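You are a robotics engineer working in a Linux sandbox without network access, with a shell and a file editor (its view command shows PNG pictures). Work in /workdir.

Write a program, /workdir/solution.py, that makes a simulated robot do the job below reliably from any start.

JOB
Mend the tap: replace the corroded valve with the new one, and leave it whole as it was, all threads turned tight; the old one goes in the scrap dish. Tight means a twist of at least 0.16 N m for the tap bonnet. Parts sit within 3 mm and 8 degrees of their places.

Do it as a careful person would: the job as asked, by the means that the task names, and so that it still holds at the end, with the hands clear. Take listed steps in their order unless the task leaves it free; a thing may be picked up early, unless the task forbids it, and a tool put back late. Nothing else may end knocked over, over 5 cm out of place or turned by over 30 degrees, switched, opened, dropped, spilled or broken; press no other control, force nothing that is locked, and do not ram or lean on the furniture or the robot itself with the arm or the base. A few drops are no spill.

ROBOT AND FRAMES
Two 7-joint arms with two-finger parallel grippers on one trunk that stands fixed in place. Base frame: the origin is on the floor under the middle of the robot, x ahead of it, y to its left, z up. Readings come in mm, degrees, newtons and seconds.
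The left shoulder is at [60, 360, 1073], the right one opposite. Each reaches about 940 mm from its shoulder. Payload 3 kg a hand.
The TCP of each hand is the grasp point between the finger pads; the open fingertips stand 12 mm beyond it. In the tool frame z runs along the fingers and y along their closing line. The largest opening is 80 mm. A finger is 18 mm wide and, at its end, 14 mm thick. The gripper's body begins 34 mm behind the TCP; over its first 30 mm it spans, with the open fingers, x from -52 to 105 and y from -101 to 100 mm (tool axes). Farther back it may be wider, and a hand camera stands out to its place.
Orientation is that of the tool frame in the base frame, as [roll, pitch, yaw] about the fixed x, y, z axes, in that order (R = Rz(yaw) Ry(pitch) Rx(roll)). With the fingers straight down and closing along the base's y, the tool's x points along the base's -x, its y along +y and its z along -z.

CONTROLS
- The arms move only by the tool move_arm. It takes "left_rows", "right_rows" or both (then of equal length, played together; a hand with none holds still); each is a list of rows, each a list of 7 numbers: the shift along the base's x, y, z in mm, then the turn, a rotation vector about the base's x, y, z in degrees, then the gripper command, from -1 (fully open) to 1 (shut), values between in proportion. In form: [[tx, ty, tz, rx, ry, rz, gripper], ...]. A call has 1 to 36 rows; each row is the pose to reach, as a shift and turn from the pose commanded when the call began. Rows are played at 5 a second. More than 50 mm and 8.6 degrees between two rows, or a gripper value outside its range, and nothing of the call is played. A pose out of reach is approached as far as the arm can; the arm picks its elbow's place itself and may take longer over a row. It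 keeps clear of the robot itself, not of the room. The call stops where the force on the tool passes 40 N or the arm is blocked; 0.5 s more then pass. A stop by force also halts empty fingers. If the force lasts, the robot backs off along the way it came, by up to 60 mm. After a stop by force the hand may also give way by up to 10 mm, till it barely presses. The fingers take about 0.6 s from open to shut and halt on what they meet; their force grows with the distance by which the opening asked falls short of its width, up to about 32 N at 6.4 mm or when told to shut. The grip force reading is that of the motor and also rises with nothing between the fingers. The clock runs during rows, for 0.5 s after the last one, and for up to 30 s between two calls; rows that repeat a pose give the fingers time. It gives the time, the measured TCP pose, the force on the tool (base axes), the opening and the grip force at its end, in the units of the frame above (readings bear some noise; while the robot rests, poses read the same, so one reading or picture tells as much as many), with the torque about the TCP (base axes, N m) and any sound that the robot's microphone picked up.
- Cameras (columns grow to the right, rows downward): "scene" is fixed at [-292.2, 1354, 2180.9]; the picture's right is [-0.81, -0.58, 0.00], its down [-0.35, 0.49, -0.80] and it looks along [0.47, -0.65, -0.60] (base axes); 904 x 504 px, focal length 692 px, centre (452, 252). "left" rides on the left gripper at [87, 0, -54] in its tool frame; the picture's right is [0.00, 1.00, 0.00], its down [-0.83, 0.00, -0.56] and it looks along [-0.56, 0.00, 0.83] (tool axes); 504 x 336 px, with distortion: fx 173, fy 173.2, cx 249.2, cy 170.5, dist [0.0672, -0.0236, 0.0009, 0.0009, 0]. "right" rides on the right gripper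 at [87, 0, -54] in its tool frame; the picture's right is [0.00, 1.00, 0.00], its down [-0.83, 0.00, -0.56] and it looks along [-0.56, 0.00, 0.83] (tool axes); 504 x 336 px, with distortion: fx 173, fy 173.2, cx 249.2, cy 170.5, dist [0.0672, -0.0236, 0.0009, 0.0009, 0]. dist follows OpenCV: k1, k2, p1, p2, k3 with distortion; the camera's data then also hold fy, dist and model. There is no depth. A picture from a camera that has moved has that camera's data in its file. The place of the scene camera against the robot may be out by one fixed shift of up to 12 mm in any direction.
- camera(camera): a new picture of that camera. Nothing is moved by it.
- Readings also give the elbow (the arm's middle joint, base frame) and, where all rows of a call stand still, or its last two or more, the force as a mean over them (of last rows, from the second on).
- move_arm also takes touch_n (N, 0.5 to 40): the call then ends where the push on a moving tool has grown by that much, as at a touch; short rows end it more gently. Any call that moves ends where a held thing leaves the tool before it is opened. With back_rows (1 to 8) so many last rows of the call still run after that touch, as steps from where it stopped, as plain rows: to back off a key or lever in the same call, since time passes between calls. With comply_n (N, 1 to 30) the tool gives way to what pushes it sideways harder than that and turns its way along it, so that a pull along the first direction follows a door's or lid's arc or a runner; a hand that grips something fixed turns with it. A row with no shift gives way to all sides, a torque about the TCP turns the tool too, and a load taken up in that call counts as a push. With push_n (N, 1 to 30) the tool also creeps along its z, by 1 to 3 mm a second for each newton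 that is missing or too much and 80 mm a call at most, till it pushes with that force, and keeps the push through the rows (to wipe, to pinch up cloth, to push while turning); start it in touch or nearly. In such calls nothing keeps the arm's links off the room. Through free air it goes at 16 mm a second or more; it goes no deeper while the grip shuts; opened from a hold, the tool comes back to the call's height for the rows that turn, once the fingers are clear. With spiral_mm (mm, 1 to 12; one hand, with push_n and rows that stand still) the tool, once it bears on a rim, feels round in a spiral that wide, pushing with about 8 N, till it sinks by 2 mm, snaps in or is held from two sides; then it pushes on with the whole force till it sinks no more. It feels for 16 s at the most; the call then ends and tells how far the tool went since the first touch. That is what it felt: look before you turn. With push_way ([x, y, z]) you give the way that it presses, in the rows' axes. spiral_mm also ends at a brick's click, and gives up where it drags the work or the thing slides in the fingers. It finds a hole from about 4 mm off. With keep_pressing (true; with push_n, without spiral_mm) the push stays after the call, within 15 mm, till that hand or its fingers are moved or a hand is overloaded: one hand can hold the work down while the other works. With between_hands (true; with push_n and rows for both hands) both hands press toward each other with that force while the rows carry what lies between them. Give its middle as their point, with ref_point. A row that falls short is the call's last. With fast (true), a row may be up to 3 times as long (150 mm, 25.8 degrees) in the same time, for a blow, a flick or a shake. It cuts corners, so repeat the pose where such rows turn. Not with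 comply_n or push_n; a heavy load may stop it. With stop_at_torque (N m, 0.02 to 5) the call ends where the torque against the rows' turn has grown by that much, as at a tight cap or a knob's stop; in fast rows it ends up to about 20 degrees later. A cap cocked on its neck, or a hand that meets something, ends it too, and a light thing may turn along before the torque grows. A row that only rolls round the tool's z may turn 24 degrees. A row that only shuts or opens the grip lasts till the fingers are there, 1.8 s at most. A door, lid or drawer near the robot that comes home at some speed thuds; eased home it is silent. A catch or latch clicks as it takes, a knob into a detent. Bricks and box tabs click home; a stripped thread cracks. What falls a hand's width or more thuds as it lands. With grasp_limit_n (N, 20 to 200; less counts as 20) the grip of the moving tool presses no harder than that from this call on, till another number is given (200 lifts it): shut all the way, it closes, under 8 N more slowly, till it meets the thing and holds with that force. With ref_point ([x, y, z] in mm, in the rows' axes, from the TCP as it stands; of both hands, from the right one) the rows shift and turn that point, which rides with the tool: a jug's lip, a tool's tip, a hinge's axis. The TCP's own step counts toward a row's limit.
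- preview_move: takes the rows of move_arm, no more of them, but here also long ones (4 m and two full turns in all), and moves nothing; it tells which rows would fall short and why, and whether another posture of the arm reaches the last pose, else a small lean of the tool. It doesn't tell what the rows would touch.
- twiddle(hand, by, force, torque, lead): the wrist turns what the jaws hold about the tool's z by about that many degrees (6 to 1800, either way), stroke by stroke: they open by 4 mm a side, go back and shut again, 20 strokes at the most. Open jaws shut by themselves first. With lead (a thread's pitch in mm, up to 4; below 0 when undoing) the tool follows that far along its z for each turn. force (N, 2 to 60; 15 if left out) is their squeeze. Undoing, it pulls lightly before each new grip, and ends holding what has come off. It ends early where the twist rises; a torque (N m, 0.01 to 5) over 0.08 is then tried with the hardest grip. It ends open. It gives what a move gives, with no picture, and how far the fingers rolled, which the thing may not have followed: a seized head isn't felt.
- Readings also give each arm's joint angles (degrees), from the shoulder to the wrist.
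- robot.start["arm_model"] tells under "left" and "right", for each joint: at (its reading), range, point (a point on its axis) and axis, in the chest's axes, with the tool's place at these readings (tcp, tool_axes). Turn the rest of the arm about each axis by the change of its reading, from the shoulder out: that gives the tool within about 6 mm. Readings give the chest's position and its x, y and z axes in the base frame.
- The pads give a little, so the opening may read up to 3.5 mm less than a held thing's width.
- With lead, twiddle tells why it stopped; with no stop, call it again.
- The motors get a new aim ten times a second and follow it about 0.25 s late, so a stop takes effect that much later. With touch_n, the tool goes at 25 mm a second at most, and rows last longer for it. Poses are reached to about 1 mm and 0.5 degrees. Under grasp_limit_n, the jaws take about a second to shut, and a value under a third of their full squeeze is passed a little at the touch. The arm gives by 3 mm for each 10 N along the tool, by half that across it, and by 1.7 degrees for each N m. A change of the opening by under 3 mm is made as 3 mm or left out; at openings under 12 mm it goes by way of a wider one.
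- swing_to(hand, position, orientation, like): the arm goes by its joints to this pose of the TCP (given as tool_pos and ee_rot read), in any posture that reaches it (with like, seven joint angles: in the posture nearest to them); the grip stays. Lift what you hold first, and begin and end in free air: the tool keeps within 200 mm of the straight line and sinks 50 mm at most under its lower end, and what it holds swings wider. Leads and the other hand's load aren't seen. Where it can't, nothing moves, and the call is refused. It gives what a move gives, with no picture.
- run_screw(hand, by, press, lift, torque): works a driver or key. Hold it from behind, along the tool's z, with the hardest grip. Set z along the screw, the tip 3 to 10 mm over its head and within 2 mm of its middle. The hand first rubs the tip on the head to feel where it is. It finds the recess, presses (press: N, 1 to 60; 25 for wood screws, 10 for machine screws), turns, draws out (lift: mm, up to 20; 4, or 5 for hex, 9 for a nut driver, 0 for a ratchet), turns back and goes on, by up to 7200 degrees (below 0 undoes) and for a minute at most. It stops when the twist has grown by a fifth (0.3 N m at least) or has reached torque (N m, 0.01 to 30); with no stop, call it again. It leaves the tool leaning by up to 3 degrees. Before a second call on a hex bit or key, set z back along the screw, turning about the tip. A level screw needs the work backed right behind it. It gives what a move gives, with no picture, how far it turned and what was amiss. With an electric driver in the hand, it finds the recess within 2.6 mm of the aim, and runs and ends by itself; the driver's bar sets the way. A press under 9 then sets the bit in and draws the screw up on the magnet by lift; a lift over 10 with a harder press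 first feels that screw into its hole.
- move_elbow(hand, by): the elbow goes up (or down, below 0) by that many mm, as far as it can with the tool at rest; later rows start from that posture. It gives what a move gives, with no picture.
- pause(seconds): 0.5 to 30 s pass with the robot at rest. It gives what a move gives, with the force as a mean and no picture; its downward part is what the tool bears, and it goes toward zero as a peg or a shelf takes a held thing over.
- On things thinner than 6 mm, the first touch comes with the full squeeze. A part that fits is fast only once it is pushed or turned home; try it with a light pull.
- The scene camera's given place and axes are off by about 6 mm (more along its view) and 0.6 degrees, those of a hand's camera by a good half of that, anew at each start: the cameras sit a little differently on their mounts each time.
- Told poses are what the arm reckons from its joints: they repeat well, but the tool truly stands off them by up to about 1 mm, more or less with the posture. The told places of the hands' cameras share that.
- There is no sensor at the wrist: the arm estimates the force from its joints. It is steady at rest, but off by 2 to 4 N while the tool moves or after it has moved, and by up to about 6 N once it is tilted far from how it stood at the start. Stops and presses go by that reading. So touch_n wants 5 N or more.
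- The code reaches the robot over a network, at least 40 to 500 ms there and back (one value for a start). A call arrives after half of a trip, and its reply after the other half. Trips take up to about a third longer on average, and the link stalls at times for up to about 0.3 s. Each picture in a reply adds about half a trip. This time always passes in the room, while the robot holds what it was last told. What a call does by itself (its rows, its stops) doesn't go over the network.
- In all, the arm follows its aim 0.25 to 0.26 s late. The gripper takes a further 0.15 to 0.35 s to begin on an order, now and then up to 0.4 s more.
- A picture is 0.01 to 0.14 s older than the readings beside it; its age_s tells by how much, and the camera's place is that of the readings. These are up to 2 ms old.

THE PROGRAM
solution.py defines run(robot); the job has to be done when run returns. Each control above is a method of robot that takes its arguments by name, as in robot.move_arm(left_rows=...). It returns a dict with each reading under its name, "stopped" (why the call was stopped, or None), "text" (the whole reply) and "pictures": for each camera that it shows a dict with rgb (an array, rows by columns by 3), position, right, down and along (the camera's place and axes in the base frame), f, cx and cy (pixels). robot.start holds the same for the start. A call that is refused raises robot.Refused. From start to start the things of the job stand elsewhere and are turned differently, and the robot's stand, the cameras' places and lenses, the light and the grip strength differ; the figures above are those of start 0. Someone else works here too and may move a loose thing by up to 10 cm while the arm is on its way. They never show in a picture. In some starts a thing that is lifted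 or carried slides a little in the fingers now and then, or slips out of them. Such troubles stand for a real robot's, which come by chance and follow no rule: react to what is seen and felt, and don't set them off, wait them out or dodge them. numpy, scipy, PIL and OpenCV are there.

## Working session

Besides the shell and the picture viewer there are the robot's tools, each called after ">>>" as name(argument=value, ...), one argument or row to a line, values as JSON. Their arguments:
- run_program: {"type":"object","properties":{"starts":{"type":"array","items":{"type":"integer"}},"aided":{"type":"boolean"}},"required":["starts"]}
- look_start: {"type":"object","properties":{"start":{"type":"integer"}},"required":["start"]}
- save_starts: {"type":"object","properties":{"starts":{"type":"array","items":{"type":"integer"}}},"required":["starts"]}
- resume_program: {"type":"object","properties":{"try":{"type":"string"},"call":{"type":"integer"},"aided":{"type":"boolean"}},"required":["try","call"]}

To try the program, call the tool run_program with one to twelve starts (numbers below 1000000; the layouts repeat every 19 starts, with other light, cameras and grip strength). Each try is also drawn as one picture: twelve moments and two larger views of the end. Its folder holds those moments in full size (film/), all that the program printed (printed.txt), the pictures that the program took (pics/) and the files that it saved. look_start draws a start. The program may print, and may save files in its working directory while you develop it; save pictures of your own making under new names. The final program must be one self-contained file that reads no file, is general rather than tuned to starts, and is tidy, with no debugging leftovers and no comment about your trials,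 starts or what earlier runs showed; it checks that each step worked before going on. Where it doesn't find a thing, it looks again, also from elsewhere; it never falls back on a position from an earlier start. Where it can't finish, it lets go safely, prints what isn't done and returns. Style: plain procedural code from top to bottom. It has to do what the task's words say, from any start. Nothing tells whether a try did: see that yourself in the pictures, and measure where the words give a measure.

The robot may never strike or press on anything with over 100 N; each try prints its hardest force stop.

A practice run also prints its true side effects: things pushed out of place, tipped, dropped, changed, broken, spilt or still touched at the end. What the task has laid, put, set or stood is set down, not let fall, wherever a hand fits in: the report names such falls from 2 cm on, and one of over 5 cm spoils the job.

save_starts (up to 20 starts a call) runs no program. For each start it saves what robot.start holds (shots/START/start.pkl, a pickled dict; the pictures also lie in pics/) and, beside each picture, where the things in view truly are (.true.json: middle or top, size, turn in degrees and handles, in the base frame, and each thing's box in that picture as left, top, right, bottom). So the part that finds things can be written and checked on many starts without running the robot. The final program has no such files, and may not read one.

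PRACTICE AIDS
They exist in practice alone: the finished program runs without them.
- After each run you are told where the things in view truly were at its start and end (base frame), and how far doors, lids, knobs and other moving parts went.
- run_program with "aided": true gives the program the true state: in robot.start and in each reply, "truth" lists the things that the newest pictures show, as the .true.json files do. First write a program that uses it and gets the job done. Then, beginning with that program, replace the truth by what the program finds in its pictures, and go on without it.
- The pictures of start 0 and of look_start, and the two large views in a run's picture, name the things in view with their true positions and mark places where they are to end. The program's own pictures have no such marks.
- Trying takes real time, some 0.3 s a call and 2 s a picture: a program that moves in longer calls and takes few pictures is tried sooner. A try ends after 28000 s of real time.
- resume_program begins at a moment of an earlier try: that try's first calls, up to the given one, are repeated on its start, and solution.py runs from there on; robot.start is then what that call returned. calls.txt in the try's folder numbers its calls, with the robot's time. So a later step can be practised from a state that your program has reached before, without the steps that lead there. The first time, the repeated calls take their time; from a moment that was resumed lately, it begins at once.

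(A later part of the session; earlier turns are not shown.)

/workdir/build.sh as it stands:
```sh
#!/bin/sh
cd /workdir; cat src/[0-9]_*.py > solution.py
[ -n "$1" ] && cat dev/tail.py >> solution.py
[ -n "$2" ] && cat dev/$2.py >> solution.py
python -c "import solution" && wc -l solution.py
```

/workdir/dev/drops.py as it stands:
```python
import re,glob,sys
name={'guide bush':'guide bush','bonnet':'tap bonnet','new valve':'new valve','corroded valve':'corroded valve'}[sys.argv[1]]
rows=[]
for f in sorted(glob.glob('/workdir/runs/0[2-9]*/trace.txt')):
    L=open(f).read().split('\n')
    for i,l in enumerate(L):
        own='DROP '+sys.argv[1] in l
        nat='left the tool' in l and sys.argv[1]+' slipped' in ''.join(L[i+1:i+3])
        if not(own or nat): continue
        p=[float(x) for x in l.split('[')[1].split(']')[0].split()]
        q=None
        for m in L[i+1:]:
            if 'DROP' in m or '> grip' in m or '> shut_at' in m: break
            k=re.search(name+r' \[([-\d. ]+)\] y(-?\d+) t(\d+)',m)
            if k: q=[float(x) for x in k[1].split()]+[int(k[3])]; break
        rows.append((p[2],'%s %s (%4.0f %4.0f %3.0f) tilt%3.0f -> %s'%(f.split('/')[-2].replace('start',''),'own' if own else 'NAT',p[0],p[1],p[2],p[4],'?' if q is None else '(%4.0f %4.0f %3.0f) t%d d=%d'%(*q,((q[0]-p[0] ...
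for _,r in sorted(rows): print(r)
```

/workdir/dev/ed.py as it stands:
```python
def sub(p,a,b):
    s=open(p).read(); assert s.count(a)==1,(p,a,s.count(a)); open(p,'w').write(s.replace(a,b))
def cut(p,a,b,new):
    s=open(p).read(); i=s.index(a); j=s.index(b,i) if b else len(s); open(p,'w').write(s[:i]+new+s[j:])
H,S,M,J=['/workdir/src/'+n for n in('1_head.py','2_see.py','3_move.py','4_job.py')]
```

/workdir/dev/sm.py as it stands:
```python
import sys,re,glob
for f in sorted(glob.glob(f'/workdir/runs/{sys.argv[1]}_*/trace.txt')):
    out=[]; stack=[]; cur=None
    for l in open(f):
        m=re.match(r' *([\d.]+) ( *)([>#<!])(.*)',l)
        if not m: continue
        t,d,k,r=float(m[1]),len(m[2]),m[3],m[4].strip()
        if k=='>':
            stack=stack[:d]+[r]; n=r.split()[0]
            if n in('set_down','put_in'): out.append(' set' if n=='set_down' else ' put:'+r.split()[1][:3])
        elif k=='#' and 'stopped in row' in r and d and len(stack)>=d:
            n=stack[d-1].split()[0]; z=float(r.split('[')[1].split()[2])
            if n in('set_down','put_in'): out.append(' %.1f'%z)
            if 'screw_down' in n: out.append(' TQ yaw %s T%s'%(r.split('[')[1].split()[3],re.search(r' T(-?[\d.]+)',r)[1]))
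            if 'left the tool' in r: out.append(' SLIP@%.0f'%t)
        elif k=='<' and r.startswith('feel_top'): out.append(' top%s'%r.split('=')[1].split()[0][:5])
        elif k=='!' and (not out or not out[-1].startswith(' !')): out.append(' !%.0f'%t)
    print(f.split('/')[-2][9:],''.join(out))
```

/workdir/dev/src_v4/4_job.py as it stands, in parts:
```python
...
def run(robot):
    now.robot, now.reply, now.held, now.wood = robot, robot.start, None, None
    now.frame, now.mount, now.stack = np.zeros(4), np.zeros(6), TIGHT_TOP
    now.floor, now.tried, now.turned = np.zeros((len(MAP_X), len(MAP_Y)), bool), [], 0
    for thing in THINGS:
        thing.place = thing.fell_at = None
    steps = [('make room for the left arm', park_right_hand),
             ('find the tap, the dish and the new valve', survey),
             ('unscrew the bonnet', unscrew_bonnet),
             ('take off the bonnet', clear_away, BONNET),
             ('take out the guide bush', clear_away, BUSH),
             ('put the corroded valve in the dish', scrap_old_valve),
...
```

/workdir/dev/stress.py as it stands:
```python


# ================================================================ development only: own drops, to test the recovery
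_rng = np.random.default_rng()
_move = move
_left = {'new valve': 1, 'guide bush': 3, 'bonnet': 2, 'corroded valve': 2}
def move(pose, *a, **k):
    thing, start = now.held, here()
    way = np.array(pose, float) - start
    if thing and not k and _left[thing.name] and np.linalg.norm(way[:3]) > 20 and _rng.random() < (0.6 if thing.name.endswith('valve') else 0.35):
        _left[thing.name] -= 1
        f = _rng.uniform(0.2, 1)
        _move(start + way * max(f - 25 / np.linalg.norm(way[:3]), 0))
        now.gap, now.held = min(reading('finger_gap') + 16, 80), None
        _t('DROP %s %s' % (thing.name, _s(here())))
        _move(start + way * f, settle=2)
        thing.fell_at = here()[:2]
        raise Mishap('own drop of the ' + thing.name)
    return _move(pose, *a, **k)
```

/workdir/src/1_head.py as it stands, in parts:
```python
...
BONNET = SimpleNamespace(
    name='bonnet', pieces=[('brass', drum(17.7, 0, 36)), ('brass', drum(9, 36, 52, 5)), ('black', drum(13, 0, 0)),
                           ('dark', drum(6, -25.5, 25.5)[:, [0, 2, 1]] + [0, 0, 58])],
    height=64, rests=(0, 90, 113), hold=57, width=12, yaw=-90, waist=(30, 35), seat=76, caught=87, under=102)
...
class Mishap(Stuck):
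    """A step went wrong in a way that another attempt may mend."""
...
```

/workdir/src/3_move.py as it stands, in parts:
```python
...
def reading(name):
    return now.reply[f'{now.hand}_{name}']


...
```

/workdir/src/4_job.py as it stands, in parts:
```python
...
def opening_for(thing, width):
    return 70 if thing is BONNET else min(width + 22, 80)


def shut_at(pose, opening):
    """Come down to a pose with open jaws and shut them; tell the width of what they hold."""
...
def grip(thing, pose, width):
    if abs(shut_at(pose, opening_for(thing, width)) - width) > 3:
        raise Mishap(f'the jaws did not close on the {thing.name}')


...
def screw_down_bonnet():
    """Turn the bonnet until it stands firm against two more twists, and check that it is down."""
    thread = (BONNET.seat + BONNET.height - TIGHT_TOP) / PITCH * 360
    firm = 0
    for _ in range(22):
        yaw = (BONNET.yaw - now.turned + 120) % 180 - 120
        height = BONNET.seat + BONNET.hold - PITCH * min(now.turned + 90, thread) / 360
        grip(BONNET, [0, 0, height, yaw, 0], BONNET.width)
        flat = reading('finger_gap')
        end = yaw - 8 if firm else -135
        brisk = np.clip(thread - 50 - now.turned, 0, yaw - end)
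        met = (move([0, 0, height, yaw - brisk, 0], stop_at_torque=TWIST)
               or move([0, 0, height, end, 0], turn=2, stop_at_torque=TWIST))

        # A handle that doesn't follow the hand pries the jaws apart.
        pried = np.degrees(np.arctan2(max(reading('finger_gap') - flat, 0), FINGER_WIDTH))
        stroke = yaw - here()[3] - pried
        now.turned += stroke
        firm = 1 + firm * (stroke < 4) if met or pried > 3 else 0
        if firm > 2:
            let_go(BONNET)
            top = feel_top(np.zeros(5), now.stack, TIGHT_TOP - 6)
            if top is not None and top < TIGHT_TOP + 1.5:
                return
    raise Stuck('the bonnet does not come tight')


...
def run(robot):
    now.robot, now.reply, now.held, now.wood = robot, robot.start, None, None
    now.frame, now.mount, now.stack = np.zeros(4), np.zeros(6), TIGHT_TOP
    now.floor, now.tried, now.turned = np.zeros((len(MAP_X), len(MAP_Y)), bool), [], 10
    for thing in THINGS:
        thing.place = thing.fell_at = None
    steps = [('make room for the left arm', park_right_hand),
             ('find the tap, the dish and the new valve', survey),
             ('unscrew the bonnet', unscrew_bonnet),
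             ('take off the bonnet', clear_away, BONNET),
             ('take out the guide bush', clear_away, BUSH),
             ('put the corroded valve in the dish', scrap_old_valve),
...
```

```bash
cd /workdir; for r in 020 022 024 025 026 027 029; do python dev/sm.py $r | grep -o "^[0-9]* \|put:bon[ 0-9.]*top[0-9.]*" | tr '\n' ' '; echo; done; for s in 5 123; do sed -n '/> fit bonnet/,/> screw_down/p' runs/030_start$s/trace.txt | sed -n '/> centre/,$p' | grep "#\|> put_in" | cut -c1-100 | head -32; done
```

```text
101  put:bon 134.6 top140.1 102  103  put:bon 133.9 top139.3 104  put:bon 134.0 top139.9 105  put:bon 134.5 top139.9 106  put:bon 134.5 top139.6 107  put:bon 134.5 top139.7 108  put:bon 135.2 top140.1 109  110  put:bon 134.5 top139.7 111  put:bon 134.6 top140.2 112  put:bon 134.3 top140.0 
102  put:bon 134.4 top140.4 113  put:bon 134.2 top139.8 114  put:bon 134.7 top139.9 115  put:bon 134.9 top140.0 116  put:bon 134.6 top140.2 117  put:bon 134.3 top140.1 118  put:bon 141.4 top140.0 119  put:bon 133.1 top140.1 120  put:bon 134.3 top139.8 121  put:bon 134.2 top140.0 122  put:bon 134.6 top139.9 123  
0  1  2  3  4  5  6  7  
0  put:bon 135.1 top140.0 1  put:bon 135.5 top140.4 2  3  4  put:bon 135.6 top140.2 5  put:bon 134.7 top139.9 6  7  
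10  put:bon 135.9 top140.1 11  12  put:bon 135.4 top140.5 13  14  15  put:bon 134.3 top139.8 16  6  put:bon 134.4 top140.0 8  put:bon 135.6 top140.2 9  
1  11  13  14  16  put:bon 134.7 top140.1 17  put:bon 134.5 top139.9 18  put:bon 135.5 top139.9 2  3  7  8  put:bon 134.4 top140.0 9  
0  11  13  put:bon 133.8 top139.9 14  put:bon 134.0 top140.1 2  3  6  put:bon 134.5 top140.1 7  put:bon 134.3 top140.1 8  put:bon 134.3 top140.0 9  put:bon 134.4 top139.7 
 357.0       #241 [-71.8 266.3 138.7 -55.2 -0.1] e[-0.7 -0.0 -0.3] g69.6 F[-0.2 -0.3 2.1] T-0.08  
 359.0       #242 [-71.9 266.6 138.7 -0.7 -0.0] e[-1.2 -0.5 -0.3] g69.6 F[0.0 -0.3 0.6] T-0.08  
 360.1       #243 [-71.4 267.2 92.1 -0.9 0.0] e[-0.7 0.1 0.1] g69.6 F[-2.1 0.2 2.2] T-0.11  
 362.5       #244 [-70.9 267.2 56.8 -0.9 0.0] e[-0.2 0.1 -0.2] g69.6 F[-0.5 -0.8 1.3] T-0.25  
 363.4       #245 [-71.4 267.1 57.0 -0.9 0.0] e[-0.7 0.0 0.0] g69.6 F[-0.2 -0.8 1.6] T-0.31  
 365.3       #246 [-71.4 267.0 56.8 -0.9 0.0] e[-0.7 -0.1 -0.2] g51.8 F[0.0 -0.3 1.4] T-0.29  
 366.6       #247 [-71.4 267.0 56.8 -0.9 0.0] e[-0.7 -0.1 -0.2] g70.0 F[0.1 -0.3 1.4] T-0.28  
 368.4       #248 [-70.8 267.4 57.4 -90.8 -0.2] e[-0.1 0.3 0.4] g70.0 F[-0.7 0.0 1.8] T0.09  
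 370.3       #249 [-71.8 267.1 58.6 -90.6 -0.1] e[-1.1 0.0 1.6] g11.9 F[-3.6 0.1 7.0] T-0.20  
 371.1   #250 [-71.7 267.4 74.1 -90.6 -0.1] e[-1.0 0.3 -0.6] g11.9 F[-1.4 -0.3 -1.4] T-0.32  
 374.3   #251 [-61.1 0.0 173.6 -90.2 0.1] e[-1.1 0.0 -0.4] g11.6 F[0.9 1.2 -0.6] T0.00  
 375.6   #252 [-0.9 -0.4 174.4 -90.2 0.1] e[-0.9 -0.4 0.4] g11.6 F[-1.5 1.3 1.6] T0.00  
 375.6   > put_in bonnet
 376.4    #253 [-0.7 -0.2 177.9 -90.2 0.0] e[-0.7 -0.2 -0.1] g11.6 F[-0.3 -0.4 0.1] T-0.11  
 377.6    #254 [-0.6 -0.2 177.8 -90.2 0.0] e[-0.6 -0.2 -0.2] g11.6 F[-0.4 -0.5 0.2] T-0.12  
 382.7    #255 [-0.3 0.7 137.3 -90.2 0.0] e g11.6 F[-0.1 0.7 2.6] T-0.11 stopped in row 22 (left han
 383.5    #256 [-1.2 -0.2 141.6 -90.2 0.1] e[-1.2 -0.2 0.3] g11.6 F[-0.9 -0.6 0.8] T-0.21  
 385.0    #257 [-0.5 1.3 141.7 -90.2 0.0] e[-0.5 0.1 0.4] g11.6 F[-0.9 -1.5 0.7] T-0.15  
 386.4    #258 [-0.3 1.5 137.6 -90.2 0.0] e g11.6 F[-0.3 -0.6 1.8] T-0.16 stopped in row 4 (left han
 387.3    #259 [-0.3 1.5 141.1 -90.2 0.0] e[-0.3 0.3 -0.5] g11.6 F[0.0 0.2 -0.5] T-0.15  
 388.7    #260 [-0.7 -1.1 141.7 -90.2 0.0] e[-0.7 0.1 0.1] g11.6 F[0.3 1.7 0.2] T-0.03  
 390.1    #261 [-0.6 -1.0 139.6 -90.2 0.0] e g11.6 F[-0.1 1.3 2.4] T-0.06 stopped in row 4 (left han
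 390.9    #262 [-0.7 -1.0 143.2 -90.2 0.0] e[-0.7 0.2 -0.4] g11.6 F[0.6 0.6 0.0] T-0.20  
 392.4    #263 [-1.6 0.6 143.6 -90.2 0.0] e[-0.6 0.0 0.0] g11.6 F[0.2 -0.9 0.4] T-0.32  
 394.0    #264 [-0.5 0.7 138.0 -90.2 -0.0] e g11.6 F[4.2 -0.2 -0.9] T-0.23 stopped in row 5 (left ha
 394.8    #265 [-1.5 1.1 141.4 -90.2 0.1] e[-0.5 0.5 -0.6] g11.6 F[1.2 -0.3 0.0] T-0.05  
 396.3    #266 [0.4 -0.3 142.3 -90.2 0.1] e[-0.6 0.3 0.3] g11.6 F[0.1 -0.2 -0.2] T-0.25  
 397.7    #267 [0.4 -0.1 138.4 -90.2 0.1] e g11.6 F[-0.4 -0.5 1.0] T-0.20 stopped in row 4 (left han
 398.6    #268 [0.5 -0.2 141.9 -90.2 0.1] e[-0.5 0.4 -0.5] g11.6 F[0.0 0.3 -1.1] T-0.25  
 400.0    #269 [-0.2 0.7 142.6 -90.2 0.1] e[-1.2 0.1 0.2] g11.6 F[0.8 -1.0 -1.3] T-0.20  
 401.6    #270 [0.1 0.4 138.1 -90.2 0.1] e g11.6 F[-0.3 -1.5 1.6] T-0.16 stopped in row 5 (left hand
 402.4    #271 [-0.2 0.7 141.9 -90.2 0.1] e[-1.2 0.1 -0.2] g11.6 F[0.4 -2.0 -0.5] T-0.19  
 379.5       #241 [-69.9 265.2 139.4 -54.9 -0.2] e[-0.2 -0.3 0.4] g70.0 F[0.6 0.5 -0.8] T0.21  
 381.7       #242 [-70.0 266.0 139.3 -1.0 0.1] e[-0.4 0.4 0.3] g70.0 F[1.1 0.7 -0.1] T0.06  
 382.8       #243 [-69.8 265.3 92.2 -1.2 0.1] e[-0.2 -0.3 0.2] g70.0 F[-0.1 0.2 -0.3] T-0.02  
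 385.4       #244 [-70.0 265.5 57.0 -1.2 0.1] e[-0.4 -0.1 -0.0] g70.0 F[1.2 0.6 1.5] T0.32  
 386.4       #245 [-69.9 265.4 57.3 -1.2 0.1] e[-0.3 -0.2 0.3] g70.0 F[1.3 0.5 1.5] T0.33  
 388.5       #246 [-70.0 265.5 57.1 -1.2 0.1] e[-0.4 -0.1 0.1] g51.9 F[1.4 1.0 1.5] T0.28  
 389.8       #247 [-70.0 265.5 57.1 -1.2 0.1] e[-0.4 -0.1 0.1] g69.9 F[1.2 1.0 1.5] T0.29  
 391.8       #248 [-69.8 265.6 57.1 -91.3 0.0] e[-0.2 0.0 0.1] g69.9 F[1.8 -0.4 0.0] T0.19  
 393.5       #249 [-69.9 265.5 57.3 -91.2 0.0] e[-0.3 -0.1 0.3] g12.2 F[1.5 -0.7 0.4] T0.17  
 394.4   #250 [-70.5 265.7 74.0 -91.2 -0.0] e[-0.9 0.1 -0.7] g11.7 F[1.0 0.1 -2.7] T0.36  
 397.6   #251 [-60.0 0.6 174.0 -90.0 -0.1] e[-0.0 0.6 -0.0] g11.7 F[1.5 0.6 -1.6] T0.13  
 398.9   #252 [-0.5 -0.2 173.8 -90.0 0.0] e[-0.5 -0.2 -0.2] g11.7 F[-0.4 0.3 -1.8] T0.16  
 398.9   > put_in bonnet
 399.9    #253 [0.2 -0.1 177.9 -90.0 0.0] e[0.2 -0.1 -0.1] g11.7 F[0.0 -0.6 -3.2] T0.07  
 401.2    #254 [0.1 -0.1 177.7 -90.0 0.0] e[0.1 -0.1 -0.3] g11.7 F[0.0 -0.5 -3.2] T0.08  
 406.2    #255 [0.3 0.0 138.4 -90.0 -0.0] e g11.7 F[-0.3 0.1 0.1] T0.17 stopped in row 22 (left hand
 407.2    #256 [0.3 -0.1 142.7 -90.0 -0.0] e[0.3 -0.1 0.3] g11.7 F[0.5 -0.1 -1.0] T0.23  
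 408.7    #257 [-0.4 1.2 142.7 -90.0 0.0] e[-0.4 0.0 0.3] g11.7 F[1.2 0.2 -2.8] T0.17  
 410.3    #258 [0.2 1.6 138.8 -90.0 -0.1] e g11.7 F[1.1 0.1 0.7] T0.15 stopped in row 4 (left hand):
 411.2    #259 [-0.1 1.3 142.7 -90.0 0.0] e[-0.1 0.1 -0.1] g11.7 F[1.6 -0.6 -2.3] T0.15  
 412.8    #260 [-0.3 -1.0 143.1 -90.0 0.0] e[-0.3 0.2 0.3] g11.7 F[1.5 2.2 -2.8] T0.24  
 414.4    #261 [-0.2 -1.4 140.8 -90.0 -0.1] e g11.7 F[1.0 0.6 -1.9] T0.07 stopped in row 4 (left han
 415.3    #262 [-0.1 -1.0 144.3 -90.0 0.0] e[-0.1 0.2 -0.5] g11.7 F[0.3 0.3 -2.3] T0.05  
 417.0    #263 [-1.7 0.6 144.8 -90.0 0.0] e[-0.7 -0.0 0.0] g11.7 F[1.1 0.1 -2.0] T0.04  
 418.7    #264 [-1.3 0.6 140.8 -90.0 -0.1] e g11.7 F[1.6 -0.5 0.1] T0.03 stopped in row 5 (left hand
 419.7    #265 [-1.3 0.5 144.2 -90.0 0.0] e[-0.3 -0.1 -0.6] g11.7 F[2.4 -0.5 -3.5] T0.14  
 421.2    #266 [0.7 -0.3 145.0 -90.0 0.0] e[-0.3 0.3 0.2] g11.7 F[0.1 0.2 -2.8] T0.15  
 423.0    #267 [0.7 -0.1 140.6 -90.0 -0.1] e g11.7 F[0.6 1.0 -0.5] T0.20 stopped in row 5 (left hand
 423.9    #268 [0.5 -0.1 144.8 -90.0 0.0] e[-0.5 0.5 0.2] g11.7 F[1.0 0.0 -0.8] T0.15  
 425.4    #269 [1.0 0.8 144.3 -90.0 0.0] e[-0.0 0.2 -0.3] g11.7 F[1.0 -0.2 -0.2] T0.09  
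 427.2    #270 [0.4 0.1 138.5 -90.0 -0.1] e g11.7 F[0.9 -0.2 0.6] T0.14 stopped in row 5 (left hand)
 428.1    #271 [1.5 0.7 141.9 -90.0 0.0] e[0.5 0.1 -0.6] g11.7 F[0.0 0.1 -1.5] T-0.03  
```

```bash
cd /workdir/dev; python - <<'E'
from ed import *
sub(J,"bool), [], 10","bool), [], 0")
sub(J,"""        grip(BONNET, [0, 0, height, yaw, 0], BONNET.width)
        flat = reading('finger_gap')
""","""        if shut_at([0, 0, height, yaw, 0], opening_for(BONNET, BONNET.width)) < BONNET.width - 3:
            raise Mishap('the jaws did not close on the bonnet')
        flat = min(reading('finger_gap'), BONNET.width + 0.5)
""")
sub('stress.py',"(0.6 if thing.name.endswith('valve') else 0.35)","(0.35 if thing.name.endswith('valve') else 0.2)")
sub('stress.py',"_left = {'new valve': 1, 'guide bush': 3, 'bonnet': 2, 'corroded valve': 2}","_left = {'new valve': 2, 'guide bush': 2, 'bonnet': 2, 'corroded valve': 2}")
E
cd ..; ./build.sh dev stress
```

```text
1217 solution.py
```

>>> run_program(
  starts=[3,10,11,12,13,15,16,17,18,4],
  aided=true,
)

```text
start 3: the program ran to its end; ended at 812 s after 565 calls; force stops 0; side effects: none; picture: runs/031_start3/film.png
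truly, at the start (base frame, mm): new valve middle [451.0, 114.0, 762.0], turned 153.0 degrees; tap bonnet middle [380.0, 90.0, 842.0], turned -90.0 degrees; scrap top [410.0, -180.0, 744.0], turned -90.0 degrees; tap leaflet middle [587.0, -23.0, 873.0], turned -87.0 degrees; siphon leaflet middle [571.0, 440.0, 873.0], turned 90.0 degrees; siphon flask middle [770.0, -160.0, 823.0], turned -90.0 degrees; scrap dish middle [410.0, -180.0, 751.0], turned -90.0 degrees; parts holder middle [770.0, -78.0, 768.0], turned 90.0 degrees; siphon foot middle [770.0, 190.0, 768.0], turned 90.0 degrees; ring arm middle [760.0, 424.0, 746.0], turned 90.0 degrees
truly, at the end (base frame, mm): tap bonnet middle [380.0, 90.0, 842.0], turned -90.0 degrees; corroded valve middle [410.0, -180.0, 766.0], turned -105.0 degrees; scrap top [410.0, -180.0, 744.0], turned -90.0 degrees; tap leaflet middle [587.0, -23.0, 873.0], turned -87.0 degrees; scrap dish middle [410.0, -180.0, 751.0], turned -90.0 degrees; siphon leaflet middle [571.0, 440.0, 873.0], turned 90.0 degrees
Mishap: own drop of the bonnet.
Mishap: own drop of the bonnet.
Mishap: own drop of the guide bush.
Mishap: own drop of the corroded valve.
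Mishap: own drop of the new valve.
Mishap: own drop of the new valve.
Mishap: own drop of the guide bush.
The tap is mended.

start 10: the program ran to its end; ended at 787 s after 510 calls; force stops 0; side effects: none; picture: runs/031_start10/film.png
truly, at the start (base frame, mm): new valve middle [733.0, 13.0, 762.0], turned 146.0 degrees; tap bonnet middle [680.0, 190.0, 842.0], turned -90.0 degrees; scrap top [710.0, -80.0, 744.0], turned -90.0 degrees; scrap dish middle [710.0, -80.0, 751.0], turned -90.0 degrees
truly, at the end (base frame, mm): new valve middle [680.0, 190.0, 820.0], turned 16.0 degrees; guide bush middle [680.0, 190.0, 820.0], turned -90.0 degrees; tap bonnet middle [680.0, 190.0, 842.0], turned -90.0 degrees; corroded valve middle [711.0, -80.0, 766.0], turned -98.0 degrees; scrap top [710.0, -80.0, 744.0], turned -90.0 degrees; tap leaflet middle [886.0, 58.0, 873.0], turned -93.0 degrees; scrap dish middle [710.0, -80.0, 751.0], turned -90.0 degrees; siphon leaflet middle [871.0, 540.0, 873.0], turned 90.0 degrees; square iron post middle [1070.0, 115.0, 813.0], turned 90.0 degrees
Mishap: own drop of the corroded valve.
Mishap: own drop of the corroded valve.
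Mishap: own drop of the new valve.
Mishap: own drop of the new valve.
Mishap: the new valve slipped out of the fingers.
The tap is mended.

start 11: the program ran to its end; ended at 726 s after 475 calls; force stops 0; side effects: ct bush on the floor; picture: runs/031_start11/film.png
truly, at the start (base frame, mm): new valve middle [661.0, -2.0, 762.0], turned 179.0 degrees; tap bonnet middle [730.0, 140.0, 842.0], turned -90.0 degrees; scrap top [760.0, -130.0, 744.0], turned -90.0 degrees; scrap dish middle [760.0, -130.0, 751.0], turned -90.0 degrees
truly, at the end (base frame, mm): new valve middle [33.0, 206.0, 53.0], turned -151.0 degrees; guide bush middle [364.0, 102.0, 11.0], turned -20.0 degrees; tap bonnet middle [648.0, 43.0, 758.0], turned 7.0 degrees; corroded valve middle [766.0, -132.0, 766.0], turned -100.0 degrees; scrap top [760.0, -130.0, 744.0], turned -90.0 degrees; scrap dish middle [760.0, -130.0, 751.0], turned -90.0 degrees; tap leaflet middle [932.0, 42.0, 873.0], turned -89.0 degrees
Mishap: own drop of the bonnet.
Mishap: the fingers met something on their way down.
Mishap: own drop of the guide bush.
Mishap: own drop of the new valve.
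Mishap: the fingers met something on their way down.
Mishap: the fingers met something on their way down.
Mishap: the fingers met something on their way down.
Mishap: own drop of the new valve.
Stopped: the new valve is not to be found. Not done: put in the new valve; put back the guide bush; put on the bonnet; screw the bonnet tight.

start 12: the program ran to its end; ended at 904 s after 637 calls; force stops 0; side effects: ct valve old was dropped, not set down; picture: runs/031_start12/film.png
truly, at the start (base frame, mm): new valve middle [636.0, -163.0, 762.0], turned -104.0 degrees; tap bonnet middle [630.0, 90.0, 842.0], turned -90.0 degrees; scrap top [508.0, 5.0, 744.0], turned 125.0 degrees; siphon leaflet middle [821.0, 440.0, 873.0], turned 90.0 degrees; tap leaflet middle [815.0, -51.0, 873.0], turned -100.0 degrees
truly, at the end (base frame, mm): new valve middle [630.0, 89.0, 820.0], turned -40.0 degrees; guide bush middle [630.0, 90.0, 820.0], turned -90.0 degrees; tap bonnet middle [630.0, 90.0, 842.0], turned -91.0 degrees; corroded valve middle [489.0, 30.0, 751.0], turned -76.0 degrees; scrap top [508.0, 5.0, 744.0], turned 125.0 degrees; tap leaflet middle [815.0, -51.0, 873.0], turned -100.0 degrees; scrap dish middle [508.0, 5.0, 751.0], turned 125.0 degrees; siphon leaflet middle [821.0, 440.0, 873.0], turned 90.0 degrees
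Mishap: own drop of the guide bush.
Mishap: own drop of the corroded valve.
Mishap: own drop of the corroded valve.
Mishap: the jaws did not close on the corroded valve alone.
Mishap: the jaws did not close on the corroded valve alone.
Mishap: own drop of the new valve.
Mishap: own drop of the new valve.
Mishap: own drop of the bonnet.
The tap is mended.

start 13: the program ran to its end; ended at 212 s after 143 calls; force stops 0; side effects: ct bonnet on the floor; picture: runs/031_start13/film.png
truly, at the start (base frame, mm): new valve middle [784.0, 18.0, 762.0], turned -134.0 degrees; tap bonnet middle [730.0, 140.0, 842.0], turned -90.0 degrees; scrap top [760.0, -130.0, 744.0], turned -90.0 degrees; scrap dish middle [760.0, -130.0, 751.0], turned -90.0 degrees; siphon leaflet middle [921.0, 490.0, 873.0], turned 90.0 degrees
truly, at the end (base frame, mm): new valve middle [784.0, 18.0, 762.0], turned -134.0 degrees; guide bush middle [730.0, 140.0, 820.0], turned -90.0 degrees; tap bonnet middle [740.0, 979.0, 18.0], turned -38.0 degrees; corroded valve middle [730.0, 140.0, 820.0], turned -90.0 degrees; scrap top [760.0, -130.0, 744.0], turned -90.0 degrees; tap leaflet middle [932.0, 25.0, 873.0], turned -91.0 degrees; scrap dish middle [760.0, -130.0, 751.0], turned -90.0 degrees
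Mishap: own drop of the bonnet.
Stopped: the bonnet is not to be found. Not done: take off the bonnet; take out the guide bush; put the corroded valve in the dish; put in the new valve; put back the guide bush; put on the bonnet; screw the bonnet tight.

start 15: the program ran to its end; ended at 734 s after 496 calls; force stops 0; side effects: none; picture: runs/031_start15/film.png
truly, at the start (base frame, mm): new valve middle [607.0, -42.0, 762.0], turned 121.0 degrees; tap bonnet middle [680.0, 240.0, 842.0], turned -90.0 degrees; scrap top [710.0, -30.0, 744.0], turned -90.0 degrees; scrap dish middle [710.0, -30.0, 751.0], turned -90.0 degrees
truly, at the end (base frame, mm): new valve middle [680.0, 240.0, 820.0], turned -10.0 degrees; guide bush middle [680.0, 240.0, 820.0], turned -67.0 degrees; tap bonnet middle [680.0, 240.0, 842.0], turned -91.0 degrees; corroded valve middle [711.0, -30.0, 766.0], turned -105.0 degrees; scrap top [710.0, -30.0, 744.0], turned -90.0 degrees; tap leaflet middle [898.0, 91.0, 873.0], turned -91.0 degrees; scrap dish middle [710.0, -30.0, 751.0], turned -90.0 degrees; siphon leaflet middle [871.0, 590.0, 873.0], turned 90.0 degrees
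Mishap: own drop of the guide bush.
Mishap: own drop of the new valve.
Mishap: own drop of the new valve.
The tap is mended.

start 16: the program ran to its end; ended at 848 s after 566 calls; force stops 0; side effects: ct valve on the floor; picture: runs/031_start16/film.png
truly, at the start (base frame, mm): new valve middle [644.0, 26.0, 762.0], turned 169.0 degrees; tap bonnet middle [730.0, 90.0, 842.0], turned -90.0 degrees; scrap top [600.0, -75.0, 744.0], turned 96.0 degrees; scrap dish middle [600.0, -75.0, 751.0], turned 96.0 degrees
truly, at the end (base frame, mm): guide bush middle [592.0, 201.0, 749.0], turned 24.0 degrees; tap bonnet middle [660.0, 358.0, 772.0], turned -90.0 degrees; corroded valve middle [600.0, -76.0, 766.0], turned -102.0 degrees; scrap top [600.0, -75.0, 744.0], turned 96.0 degrees; scrap dish middle [600.0, -75.0, 751.0], turned 96.0 degrees; tap leaflet middle [911.0, -92.0, 873.0], turned -91.0 degrees
Mishap: own drop of the bonnet.
Mishap: own drop of the bonnet.
Mishap: the jaws did not close on the bonnet alone.
Mishap: own drop of the guide bush.
Mishap: own drop of the corroded valve.
Mishap: the new valve slipped out of the fingers.
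Mishap: own drop of the new valve.
Mishap: the new valve slipped out of the fingers.
Mishap: own drop of the new valve.
Stopped: the new valve is not to be found. Not done: put in the new valve; put back the guide bush; put on the bonnet; screw the bonnet tight.

start 17: the program ran to its end; ended at 307 s after 179 calls; force stops 0; side effects: none; picture: runs/031_start17/film.png
truly, at the start (base frame, mm): new valve middle [802.0, 59.0, 762.0], turned 56.0 degrees; tap bonnet middle [730.0, 140.0, 842.0], turned -90.0 degrees; scrap top [664.0, -22.0, 744.0], turned 58.0 degrees; scrap dish middle [664.0, -22.0, 751.0], turned 58.0 degrees
truly, at the end (base frame, mm): new valve middle [802.0, 59.0, 762.0], turned 56.0 degrees; guide bush middle [649.0, -50.0, 753.0], turned -89.0 degrees; tap bonnet middle [659.0, 405.0, 772.0], turned -90.0 degrees; corroded valve middle [730.0, 140.0, 820.0], turned -90.0 degrees; scrap top [664.0, -22.0, 744.0], turned 58.0 degrees; tap leaflet middle [939.0, 12.0, 873.0], turned -91.0 degrees; scrap dish middle [664.0, -22.0, 751.0], turned 58.0 degrees; siphon leaflet middle [921.0, 490.0, 873.0], turned 90.0 degrees; siphon foot middle [1120.0, 240.0, 768.0], turned 90.0 degrees; parts holder middle [1120.0, -28.0, 768.0], turned 90.0 degrees; siphon flask middle [1120.0, -110.0, 823.0], turned -90.0 degrees
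Mishap: own drop of the guide bush.
Mishap: own drop of the guide bush.
Stopped: the guide bush is not to be found. Not done: take out the guide bush; put the corroded valve in the dish; put in the new valve; put back the guide bush; put on the bonnet; screw the bonnet tight.

start 18: the program ran to its end; ended at 1030 s after 734 calls; force stops 0; side effects: none; picture: runs/031_start18/film.png
truly, at the start (base frame, mm): new valve middle [569.0, -143.0, 762.0], turned 129.0 degrees; tap bonnet middle [680.0, 90.0, 842.0], turned -90.0 degrees; scrap top [710.0, -180.0, 744.0], turned -90.0 degrees; scrap dish middle [710.0, -180.0, 751.0], turned -90.0 degrees; siphon leaflet middle [871.0, 440.0, 873.0], turned 90.0 degrees; tap leaflet middle [875.0, -79.0, 873.0], turned -90.0 degrees
truly, at the end (base frame, mm): new valve middle [679.0, 90.0, 820.0], turned 130.0 degrees; guide bush middle [680.0, 90.0, 820.0], turned -67.0 degrees; tap bonnet middle [680.0, 90.0, 842.0], turned -91.0 degrees; corroded valve middle [722.0, -154.0, 751.0], turned -62.0 degrees; scrap top [710.0, -180.0, 744.0], turned -90.0 degrees; tap leaflet middle [875.0, -79.0, 873.0], turned -90.0 degrees; scrap dish middle [710.0, -180.0, 751.0], turned -90.0 degrees; siphon leaflet middle [871.0, 440.0, 873.0], turned 90.0 degrees; square iron post middle [1070.0, 15.0, 813.0], turned 90.0 degrees
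Mishap: own drop of the guide bush.
Mishap: own drop of the corroded valve.
Mishap: the fingers met something on their way down.
Mishap: the jaws did not close on the corroded valve alone.
Mishap: the guide bush is not felt where it is seen.
Mishap: own drop of the guide bush.
Mishap: the guide bush slipped out of the fingers.
Mishap: own drop of the bonnet.
Mishap: own drop of the bonnet.
Mishap: the hand did not get to its aim (out of reach).
The tap is mended.

start 4: the program ran to its end; ended at 848 s after 577 calls; force stops 0; side effects: none; picture: runs/031_start4/film.png
truly, at the start (base frame, mm): new valve middle [628.0, -58.0, 762.0], turned 116.0 degrees; tap bonnet middle [686.0, 78.0, 842.0], turned -135.0 degrees; scrap top [454.0, -57.0, 744.0], turned -4.0 degrees; tap leaflet middle [701.0, -180.0, 873.0], turned -137.0 degrees; siphon flask middle [785.0, -375.0, 823.0], turned -135.0 degrees; scrap dish middle [454.0, -57.0, 751.0], turned -4.0 degrees
truly, at the end (base frame, mm): new valve middle [686.0, 78.0, 820.0], turned -88.0 degrees; guide bush middle [686.0, 77.0, 820.0], turned -99.0 degrees; tap bonnet middle [686.0, 78.0, 842.0], turned -136.0 degrees; corroded valve middle [454.0, -57.0, 766.0], turned -150.0 degrees; scrap top [454.0, -57.0, 744.0], turned -5.0 degrees; tap leaflet middle [701.0, -180.0, 873.0], turned -137.0 degrees; scrap dish middle [454.0, -57.0, 751.0], turned -5.0 degrees; siphon leaflet middle [1069.0, 190.0, 873.0], turned 45.0 degrees; square iron post middle [909.0, -251.0, 813.0], turned 45.0 degrees
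Mishap: own drop of the bonnet.
Mishap: own drop of the guide bush.
Mishap: own drop of the corroded valve.
Mishap: own drop of the corroded valve.
Mishap: own drop of the new valve.
Mishap: the hand cannot get at the new valve.
Mishap: the new valve slipped out of the fingers.
The tap is mended.
```

```bash
cd /workdir; for t in "guide bush" bonnet "new valve" "corroded valve"; do echo == $t; python dev/drops.py "$t" | grep "^03[01]"; done
```

```text
== guide bush
031_18 own (-135   32  43) tilt  0 -> (-129   29   8) t0 d=6
030_6 NAT (-146  115  56) tilt -0 -> (-145  115   9) t0 d=0
031_3 own (-107 -107  74) tilt  0 -> (-116 -126   9) t0 d=21
031_17 own (   0    0  93) tilt  0 -> ?
031_17 own ( -78 -164  95) tilt  0 -> ( -82 -190  12) t0 d=26
031_18 own (-100  -16 100) tilt  0 -> (-107  -20   8) t0 d=8
031_18 NAT ( -82   10 106) tilt -0 -> (-101   19   8) t0 d=21
031_12 own (   0    0 108) tilt  0 -> ?
031_11 own (   0    0 111) tilt  0 -> ?
031_4 own ( -70   -4 129) tilt  0 -> ( -85  -11   8) t0 d=16
031_3 own ( -60   -0 138) tilt  0 -> ( -97    0   9) t0 d=37
031_15 own (   0    0 142) tilt  0 -> ( -96    2   8) t0 d=96
031_16 own (   0    0 142) tilt  0 -> ( -68  -55  10) t90 d=87
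== bonnet
031_18 own (-176    8  33) tilt  0 -> (-174    8  18) t113 d=2
031_16 own ( -68  205  72) tilt  0 -> ( -69  217  31) t0 d=11
031_16 own ( -67  194 114) tilt  0 -> ( -68  205  31) t0 d=11
031_4 own ( -66  164 123) tilt  0 -> ( -67  174  31) t0 d=9
031_3 own (   0    0 141) tilt  0 -> ?
031_3 own (   0    0 141) tilt  0 -> ?
031_12 own ( -63   85 142) tilt  0 -> ( -61   67  31) t0 d=18
031_18 own ( -60   -0 174) tilt  0 -> (-175    7  18) t113 d=115
031_11 own (   0    0 181) tilt  0 -> (-103   95  32) t180 d=139
031_13 own ( -18    0 181) tilt  0 -> (   9  839 -722) t113 d=839
== new valve
031_16 own (-168   15  34) tilt 32 -> (-154   13   6) t97 d=14
031_10 own (  52 -177  41) tilt  0 -> (  84 -198   7) t97 d=38
031_10 own (  92 -204  45) tilt 20 -> (  82 -203   7) t97 d=10
031_3 own (-112  -25  49) tilt  0 -> (-129  -32  22) t0 d=18
031_12 own ( -57 -163  51) tilt 10 -> ( -54 -180   6) t97 d=16
031_10 NAT (-166  -10  55) tilt 31 -> (-137   -7  22) t0 d=29
031_4 NAT (-154  104  67) tilt-38 -> (-165  127   6) t97 d=25
031_16 own (-180   63  75) tilt 19 -> (-225   90 -734) t97 d=52
030_6 NAT (-128  230  76) tilt -0 -> (-140  275  22) t0 d=46
031_4 own (  55 -136  83) tilt  0 -> (  79  -53   6) t97 d=86
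031_16 NAT (-168   14  84) tilt 32 -> (-173   15   6) t97 d=5
031_11 own (-129   -9  99) tilt-23 -> (-697   66 -687) t97 d=572
031_16 NAT ( -76    2 114) tilt -0 -> ( -95  -35   6) t97 d=41
030_6 NAT ( -70  -13 117) tilt -0 -> ( -95   -0   7) t97 d=28
031_11 own ( -52   -0 129) tilt  0 -> (-697   66 -687) t97 d=647
031_12 own ( -35    0 129) tilt  0 -> ( -75   37   6) t97 d=54
031_15 own ( -38    0 129) tilt  0 -> ( -75   12   6) t97 d=38
031_15 own ( -60    0 129) tilt  0 -> ( -76   19   6) t97 d=24
031_3 own ( -94  -21 136) tilt  0 -> (-112  -25  22) t0 d=18
== corroded valve
031_16 own (-109 -116  92) tilt  0 -> (-114 -130  25) t0 d=14
031_3 own (   0    0  95) tilt  0 -> (  -0   -0  80) t0 d=0
031_10 own (   0    0  96) tilt  0 -> (  -0   -0  80) t0 d=0
031_4 own (   0    0  96) tilt  0 -> (  -1   -3  80) t10 d=3
031_10 own (   0    0 102) tilt  0 -> (   1   -0  80) t0 d=0
031_4 own (   0    0 105) tilt  0 -> (  -0    1  79) t0 d=0
031_12 own ( -20    0 135) tilt  0 -> ( -25    1  29) t0 d=5
031_18 own ( -28   -0 135) tilt  0 -> ( -28  -40  14) t97 d=40
031_12 own ( -49  -17 138) tilt  0 -> (-141  -59  10) t97 d=100
```

```bash
cd /workdir; python - <<'E'
import re
for run,t0 in (('031_start11',0),):
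    last={}
    for l in open(f'runs/{run}/trace.txt'):
        if 'CAM' in l:
            for k in re.finditer(r'(new valve|guide bush|tap bonnet|corroded valve) (\[[-\d. ]+\] y-?\d+ t\d+)',l):
                p=[float(x) for x in k[2].split(']')[0][1:].split()]
                if k[1] not in last or max(abs(a-b) for a,b in zip(p,last[k[1]]))>5: print(l[:7],k[1],k[2]); last[k[1]]=p
        elif 'DROP' in l or re.search(r'! (shut_at|set_down)|> set_down|> shut_at \([^0]|> pick_up',l): print(l.rstrip()[:110])
E
```

```text
   6.5  new valve [-71.4 -138.4 23.9] y178 t0
   6.5  tap bonnet [-2.2 3.5 103.9] y-90 t0
 151.1    > set_down [-70.0 265.0 57.0 -90.0 0.0]
 153.8     DROP bonnet [0.0 0.0 180.8 45.0 0.0]
 155.2    ! set_down Mishap('own drop of the bonnet')
 173.7  guide bush [0.4 0.8 80.2] y-86 t0
 173.7  tap bonnet [-102.7 94.7 32.2] y-30 t180
 173.7  corroded valve [1.4 0.8 80.2] y-86 t0
 186.2   > pick_up bonnet
 186.2    > shut_at (-97.98 93.48 23.50 -6.10 35.90) 57
 195.3    ! shut_at Mishap('the fingers met something on their way down')
 216.7   > pick_up bonnet
 216.7    > shut_at (-107.07 94.68 30.58 -186.02 -55.00) 57
 234.1    > set_down [-70.0 269.0 38.3 -90.0 41.6]
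 266.3    > set_down [-145.0 15.0 21.5 0.0 0.0]
 269.5     DROP guide bush [0.0 0.0 111.2 0.0 0.0]
 270.8    ! set_down Mishap('own drop of the guide bush')
 288.4    > set_down [-145.0 15.0 21.5 0.0 0.0]
 309.0  tap bonnet [-88.9 262.7 18.2] y-7 t113
 331.2   > set_down (22.79 -268.43 41.61 -15.00 20.00)
 351.3  corroded valve [36.7 -271.2 26.2] y-99 t0
 371.5  guide bush [-144.6 14.6 9.2] y-78 t0
 376.2      > shut_at (-68.79 -141.38 36 -180.00 0) 30
 389.3      > shut_at (-68.79 -141.38 36 -90.00 0) 30
 399.0   DROP new valve [-52.3 -0.0 129.0 0.0 0.0]
 419.0  new valve [-696.7 66.0 -686.8] y-150 t97
 433.3    > pick_up new valve
 433.3     > shut_at (-99.26 277.02 15.95 -16.59 32.25) 66
 441.9     ! shut_at Mishap('the fingers met something on their way down')
 455.4    > pick_up new valve
 455.4     > shut_at (-99.27 277.95 15.95 -15.25 32.25) 66
 465.5     ! shut_at Mishap('the fingers met something on their way down')
 478.7  guide bush [-365.6 -37.6 -728.8] y-19 t66
 478.7    > pick_up new valve
 478.7     > shut_at (-97.45 280.16 15.95 -20.01 32.25) 66
 487.1     ! shut_at Mishap('the fingers met something on their way down')
 499.3    > pick_up new valve
 499.3     > shut_at (-98.04 288.44 15.95 -59.16 32.25) 30
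 513.3     > set_down [-150.6 -216.2 35.5 60.0 -61.2]
 519.4      DROP new valve [-129.0 -8.6 98.7 11.0 -22.8]
 520.7     ! set_down Mishap('own drop of the new valve')
 539.9  tap bonnet [-81.5 -96.3 18.2] y7 t113
```

```bash
cd /workdir; cat > dev/st.py <<'E'
import re,sys
run=sys.argv[1]; t0=float(sys.argv[2]) if len(sys.argv)>2 else 0; t1=float(sys.argv[3]) if len(sys.argv)>3 else 1e9
last={}
for l in open(f'/workdir/runs/{run}/trace.txt'):
    t=float(l[:6]); ok=t0<=t<=t1
    if 'CAM' in l:
        for k in re.finditer(r'(new valve|guide bush|tap bonnet|corroded valve|scrap dish) (\[[-\d. ]+\] y-?\d+ t\d+)',l):
            p=[float(x) for x in k[2].split(']')[0][1:].split()]
            if k[1] not in last or max(abs(a-b) for a,b in zip(p,last[k[1]]))>4:
                last[k[1]]=p
                if ok: print(l[:7],'TRUE',k[1],k[2])
    elif ok and ('DROP' in l or 'left the tool' in l or 'passed its limit' in l and '#' in l or re.search(r'! (shut_at|set_down|pick_up|put_in|feel_bush|grip)|> set_down|< locate|< choose list\d{4} arr list|> shut_at \([^0]',l) or '< shut_at' in l and far): print(re.sub(' +',' ',l.rstrip())[:120])
    if '> shut_at' in l: far='(0 0' not in l
E
python dev/st.py 031_start12 240 480; python dev/st.py 031_start18 230 460
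```

```text
 261.9 < locate = [-25.3 1.1 30.5 0.0 0.0] (2.5s)
 261.9 < choose list3456 arr list3456 (corroded valve) = (2305 -0.29) (0.6s)
 261.9 > shut_at (-29.34 1.08 49.50 0 0.00) 30
 272.7 < shut_at = 8.60 (0.0s)
 274.1 > set_down (-125.87 -86.29 45.00 15.00 0.00)
 276.7 DROP corroded valve [-49.4 -17.1 137.8 3.1 0.0]
 277.9 ! set_down Mishap('own drop of the corroded valve')
 283.8  TRUE corroded valve [-141.1 -59.1 10.4] y-74 t97
 287.9 < locate = [-122.0 -85.4 11.0 124.7 0.0] (1.1s)
 313.4 < locate = [-141.5 -59.0 11.0 11.8 97.0] (2.0s)
 313.4 < choose list1344 arr list1344 (corroded valve) = (1059 4.41) (0.2s)
 313.4 > shut_at (-130.77 -56.72 17.00 -33.16 0.00) 18
 322.4 < shut_at = 0.50 (0.0s)
 322.4 ! pick_up Mishap('the jaws did not close on the corroded valve alone')
 334.4 < locate = [-121.3 -85.4 11.0 124.8 0.0] (1.3s)
 343.8 < locate = [-141.5 -59.6 11.0 370.9 97.0] (1.2s)
 343.8 < choose list1344 arr list1344 (corroded valve) = (963 4.99) (0.2s)
 343.8 > shut_at (-130.80 -57.49 17.00 -214.09 0.00) 18
 359.0 < shut_at = 0.50 (0.0s)
 359.0 ! pick_up Mishap('the jaws did not close on the corroded valve alone')
 376.4 < locate = [-122.2 -85.3 11.0 124.6 0.0] (0.9s)
 383.9 < locate = [-140.9 -59.6 11.0 12.9 97.0] (1.2s)
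 392.3 < locate = [6.1 -252.8 22.0 0.0 0.0] (0.6s)
 392.3 < choose list3456 arr list3456 (new valve) = (1104 31.53) (0.3s)
 392.3 > shut_at (6.12 -252.81 33.00 -15 0.00) 30
 401.9 < shut_at = 8.90 (0.0s)
 403.2 > set_down [-45.0 -235.0 33.0 0.0 0.0]
 417.9  TRUE new valve [-45.0 -236.0 21.4] y-88 t0
 421.8 < locate = [-44.9 -235.6 22.0 0.0 0.0] (1.0s)
 421.8 > shut_at (-44.95 -235.61 36 -90.00 0) 30
 431.1 < shut_at = 8.90 (0.0s)
 431.1 > shut_at (-44.95 -235.61 36 0.00 0) 30
 435.5 < shut_at = 8.90 (0.0s)
 439.6 DROP new valve [-35.3 0.0 129.0 0.0 0.0]
 457.3  TRUE new valve [-75.1 37.0 6.4] y154 t97
 467.8 < locate = [-75.0 36.6 7.0 64.1 97.0] (2.8s)
 467.8 < choose list1344 arr list1344 (new valve) = (54 7.49) (0.2s)
 467.8 > shut_at (-75.89 37.10 14.38 -25.92 10.00) 66
 477.6 < shut_at = 44.00 (0.0s)
 479.0 > set_down [-50.5 -227.5 14.4 30.0 10.0]
 234.5 < locate = [29.2 -269.2 11.0 90.1 0.0] (0.6s)
 250.0 > set_down (21.16 -267.01 41.61 -15.00 20.00)
 252.2 DROP corroded valve [-27.9 -0.0 134.8 0.0 0.0]
 253.4 ! set_down Mishap('own drop of the corroded valve')
 260.7  TRUE corroded valve [-28.3 -40.4 14.5] y156 t97
 264.7 < locate = [28.7 -269.7 11.0 90.1 0.0] (0.6s)
 280.3  TRUE guide bush [-145.3 -35.2 8.5] y-75 t0
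 291.1 < locate = [-27.6 -39.8 15.5 268.9 97.0] (3.1s)
 291.1 < choose list1344 arr list1344 (corroded valve) = (174 -22.55) (0.2s)
 291.1 > shut_at (-30.96 -39.77 24.48 -1.09 34.16) 66
 298.0 ! shut_at Mishap('the fingers met something on their way down')
 298.0 ! pick_up Mishap('the fingers met something on their way down')
 308.2 < locate = [28.5 -269.3 11.0 90.0 0.0] (0.5s)
 318.9 < locate = [-37.2 -50.4 43.9 301.3 146.8] (2.3s)
 318.9 < choose list1344 arr list1344 (corroded valve) = (145 3.76) (0.2s)
 318.9 > shut_at (-40.64 -52.45 49.90 31.28 0.00) 66
 329.7 < shut_at = 0.50 (0.0s)
 329.7 ! pick_up Mishap('the jaws did not close on the corroded valve alone')
 340.8 < locate = [31.2 -269.4 11.0 90.2 0.0] (0.7s)
 350.9 < locate = [-27.9 -40.1 15.5 270.1 97.0] (2.3s)
 350.9 < choose list1344 arr list1344 (corroded valve) = (74 -11.52) (0.2s)
 350.9 > shut_at (-33.92 -40.08 23.85 -179.86 -20.00) 66
 365.4 < shut_at = 10.30 (0.0s)
 366.8 > set_down (34.53 -260.60 23.34 -30.00 20.00)
 385.0  TRUE corroded valve [41.4 -244.5 10.5] y-62 t97
 389.2 < locate = [28.4 -269.9 11.0 89.7 0.0] (0.8s)
 397.8 < locate = [41.7 -241.5 11.0 57.3 97.0] (1.2s)
 407.1 < locate = [-111.2 -231.9 22.0 0.0 0.0] (1.0s)
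 407.1 > shut_at (-111.23 -231.92 36 -90.00 0) 30
 416.6 < shut_at = 8.70 (0.0s)
 416.6 > shut_at (-111.23 -231.92 36 0.00 0) 30
 420.8 < shut_at = 8.70 (0.0s)
 444.8  TRUE new valve [-1.2 -0.4 79.5] y129 t0
 448.5 < locate = [-144.8 -33.6 9.5 0.0 0.0] (0.5s)
 456.3 ! feel_bush Mishap('the guide bush is not felt where it is seen')
```

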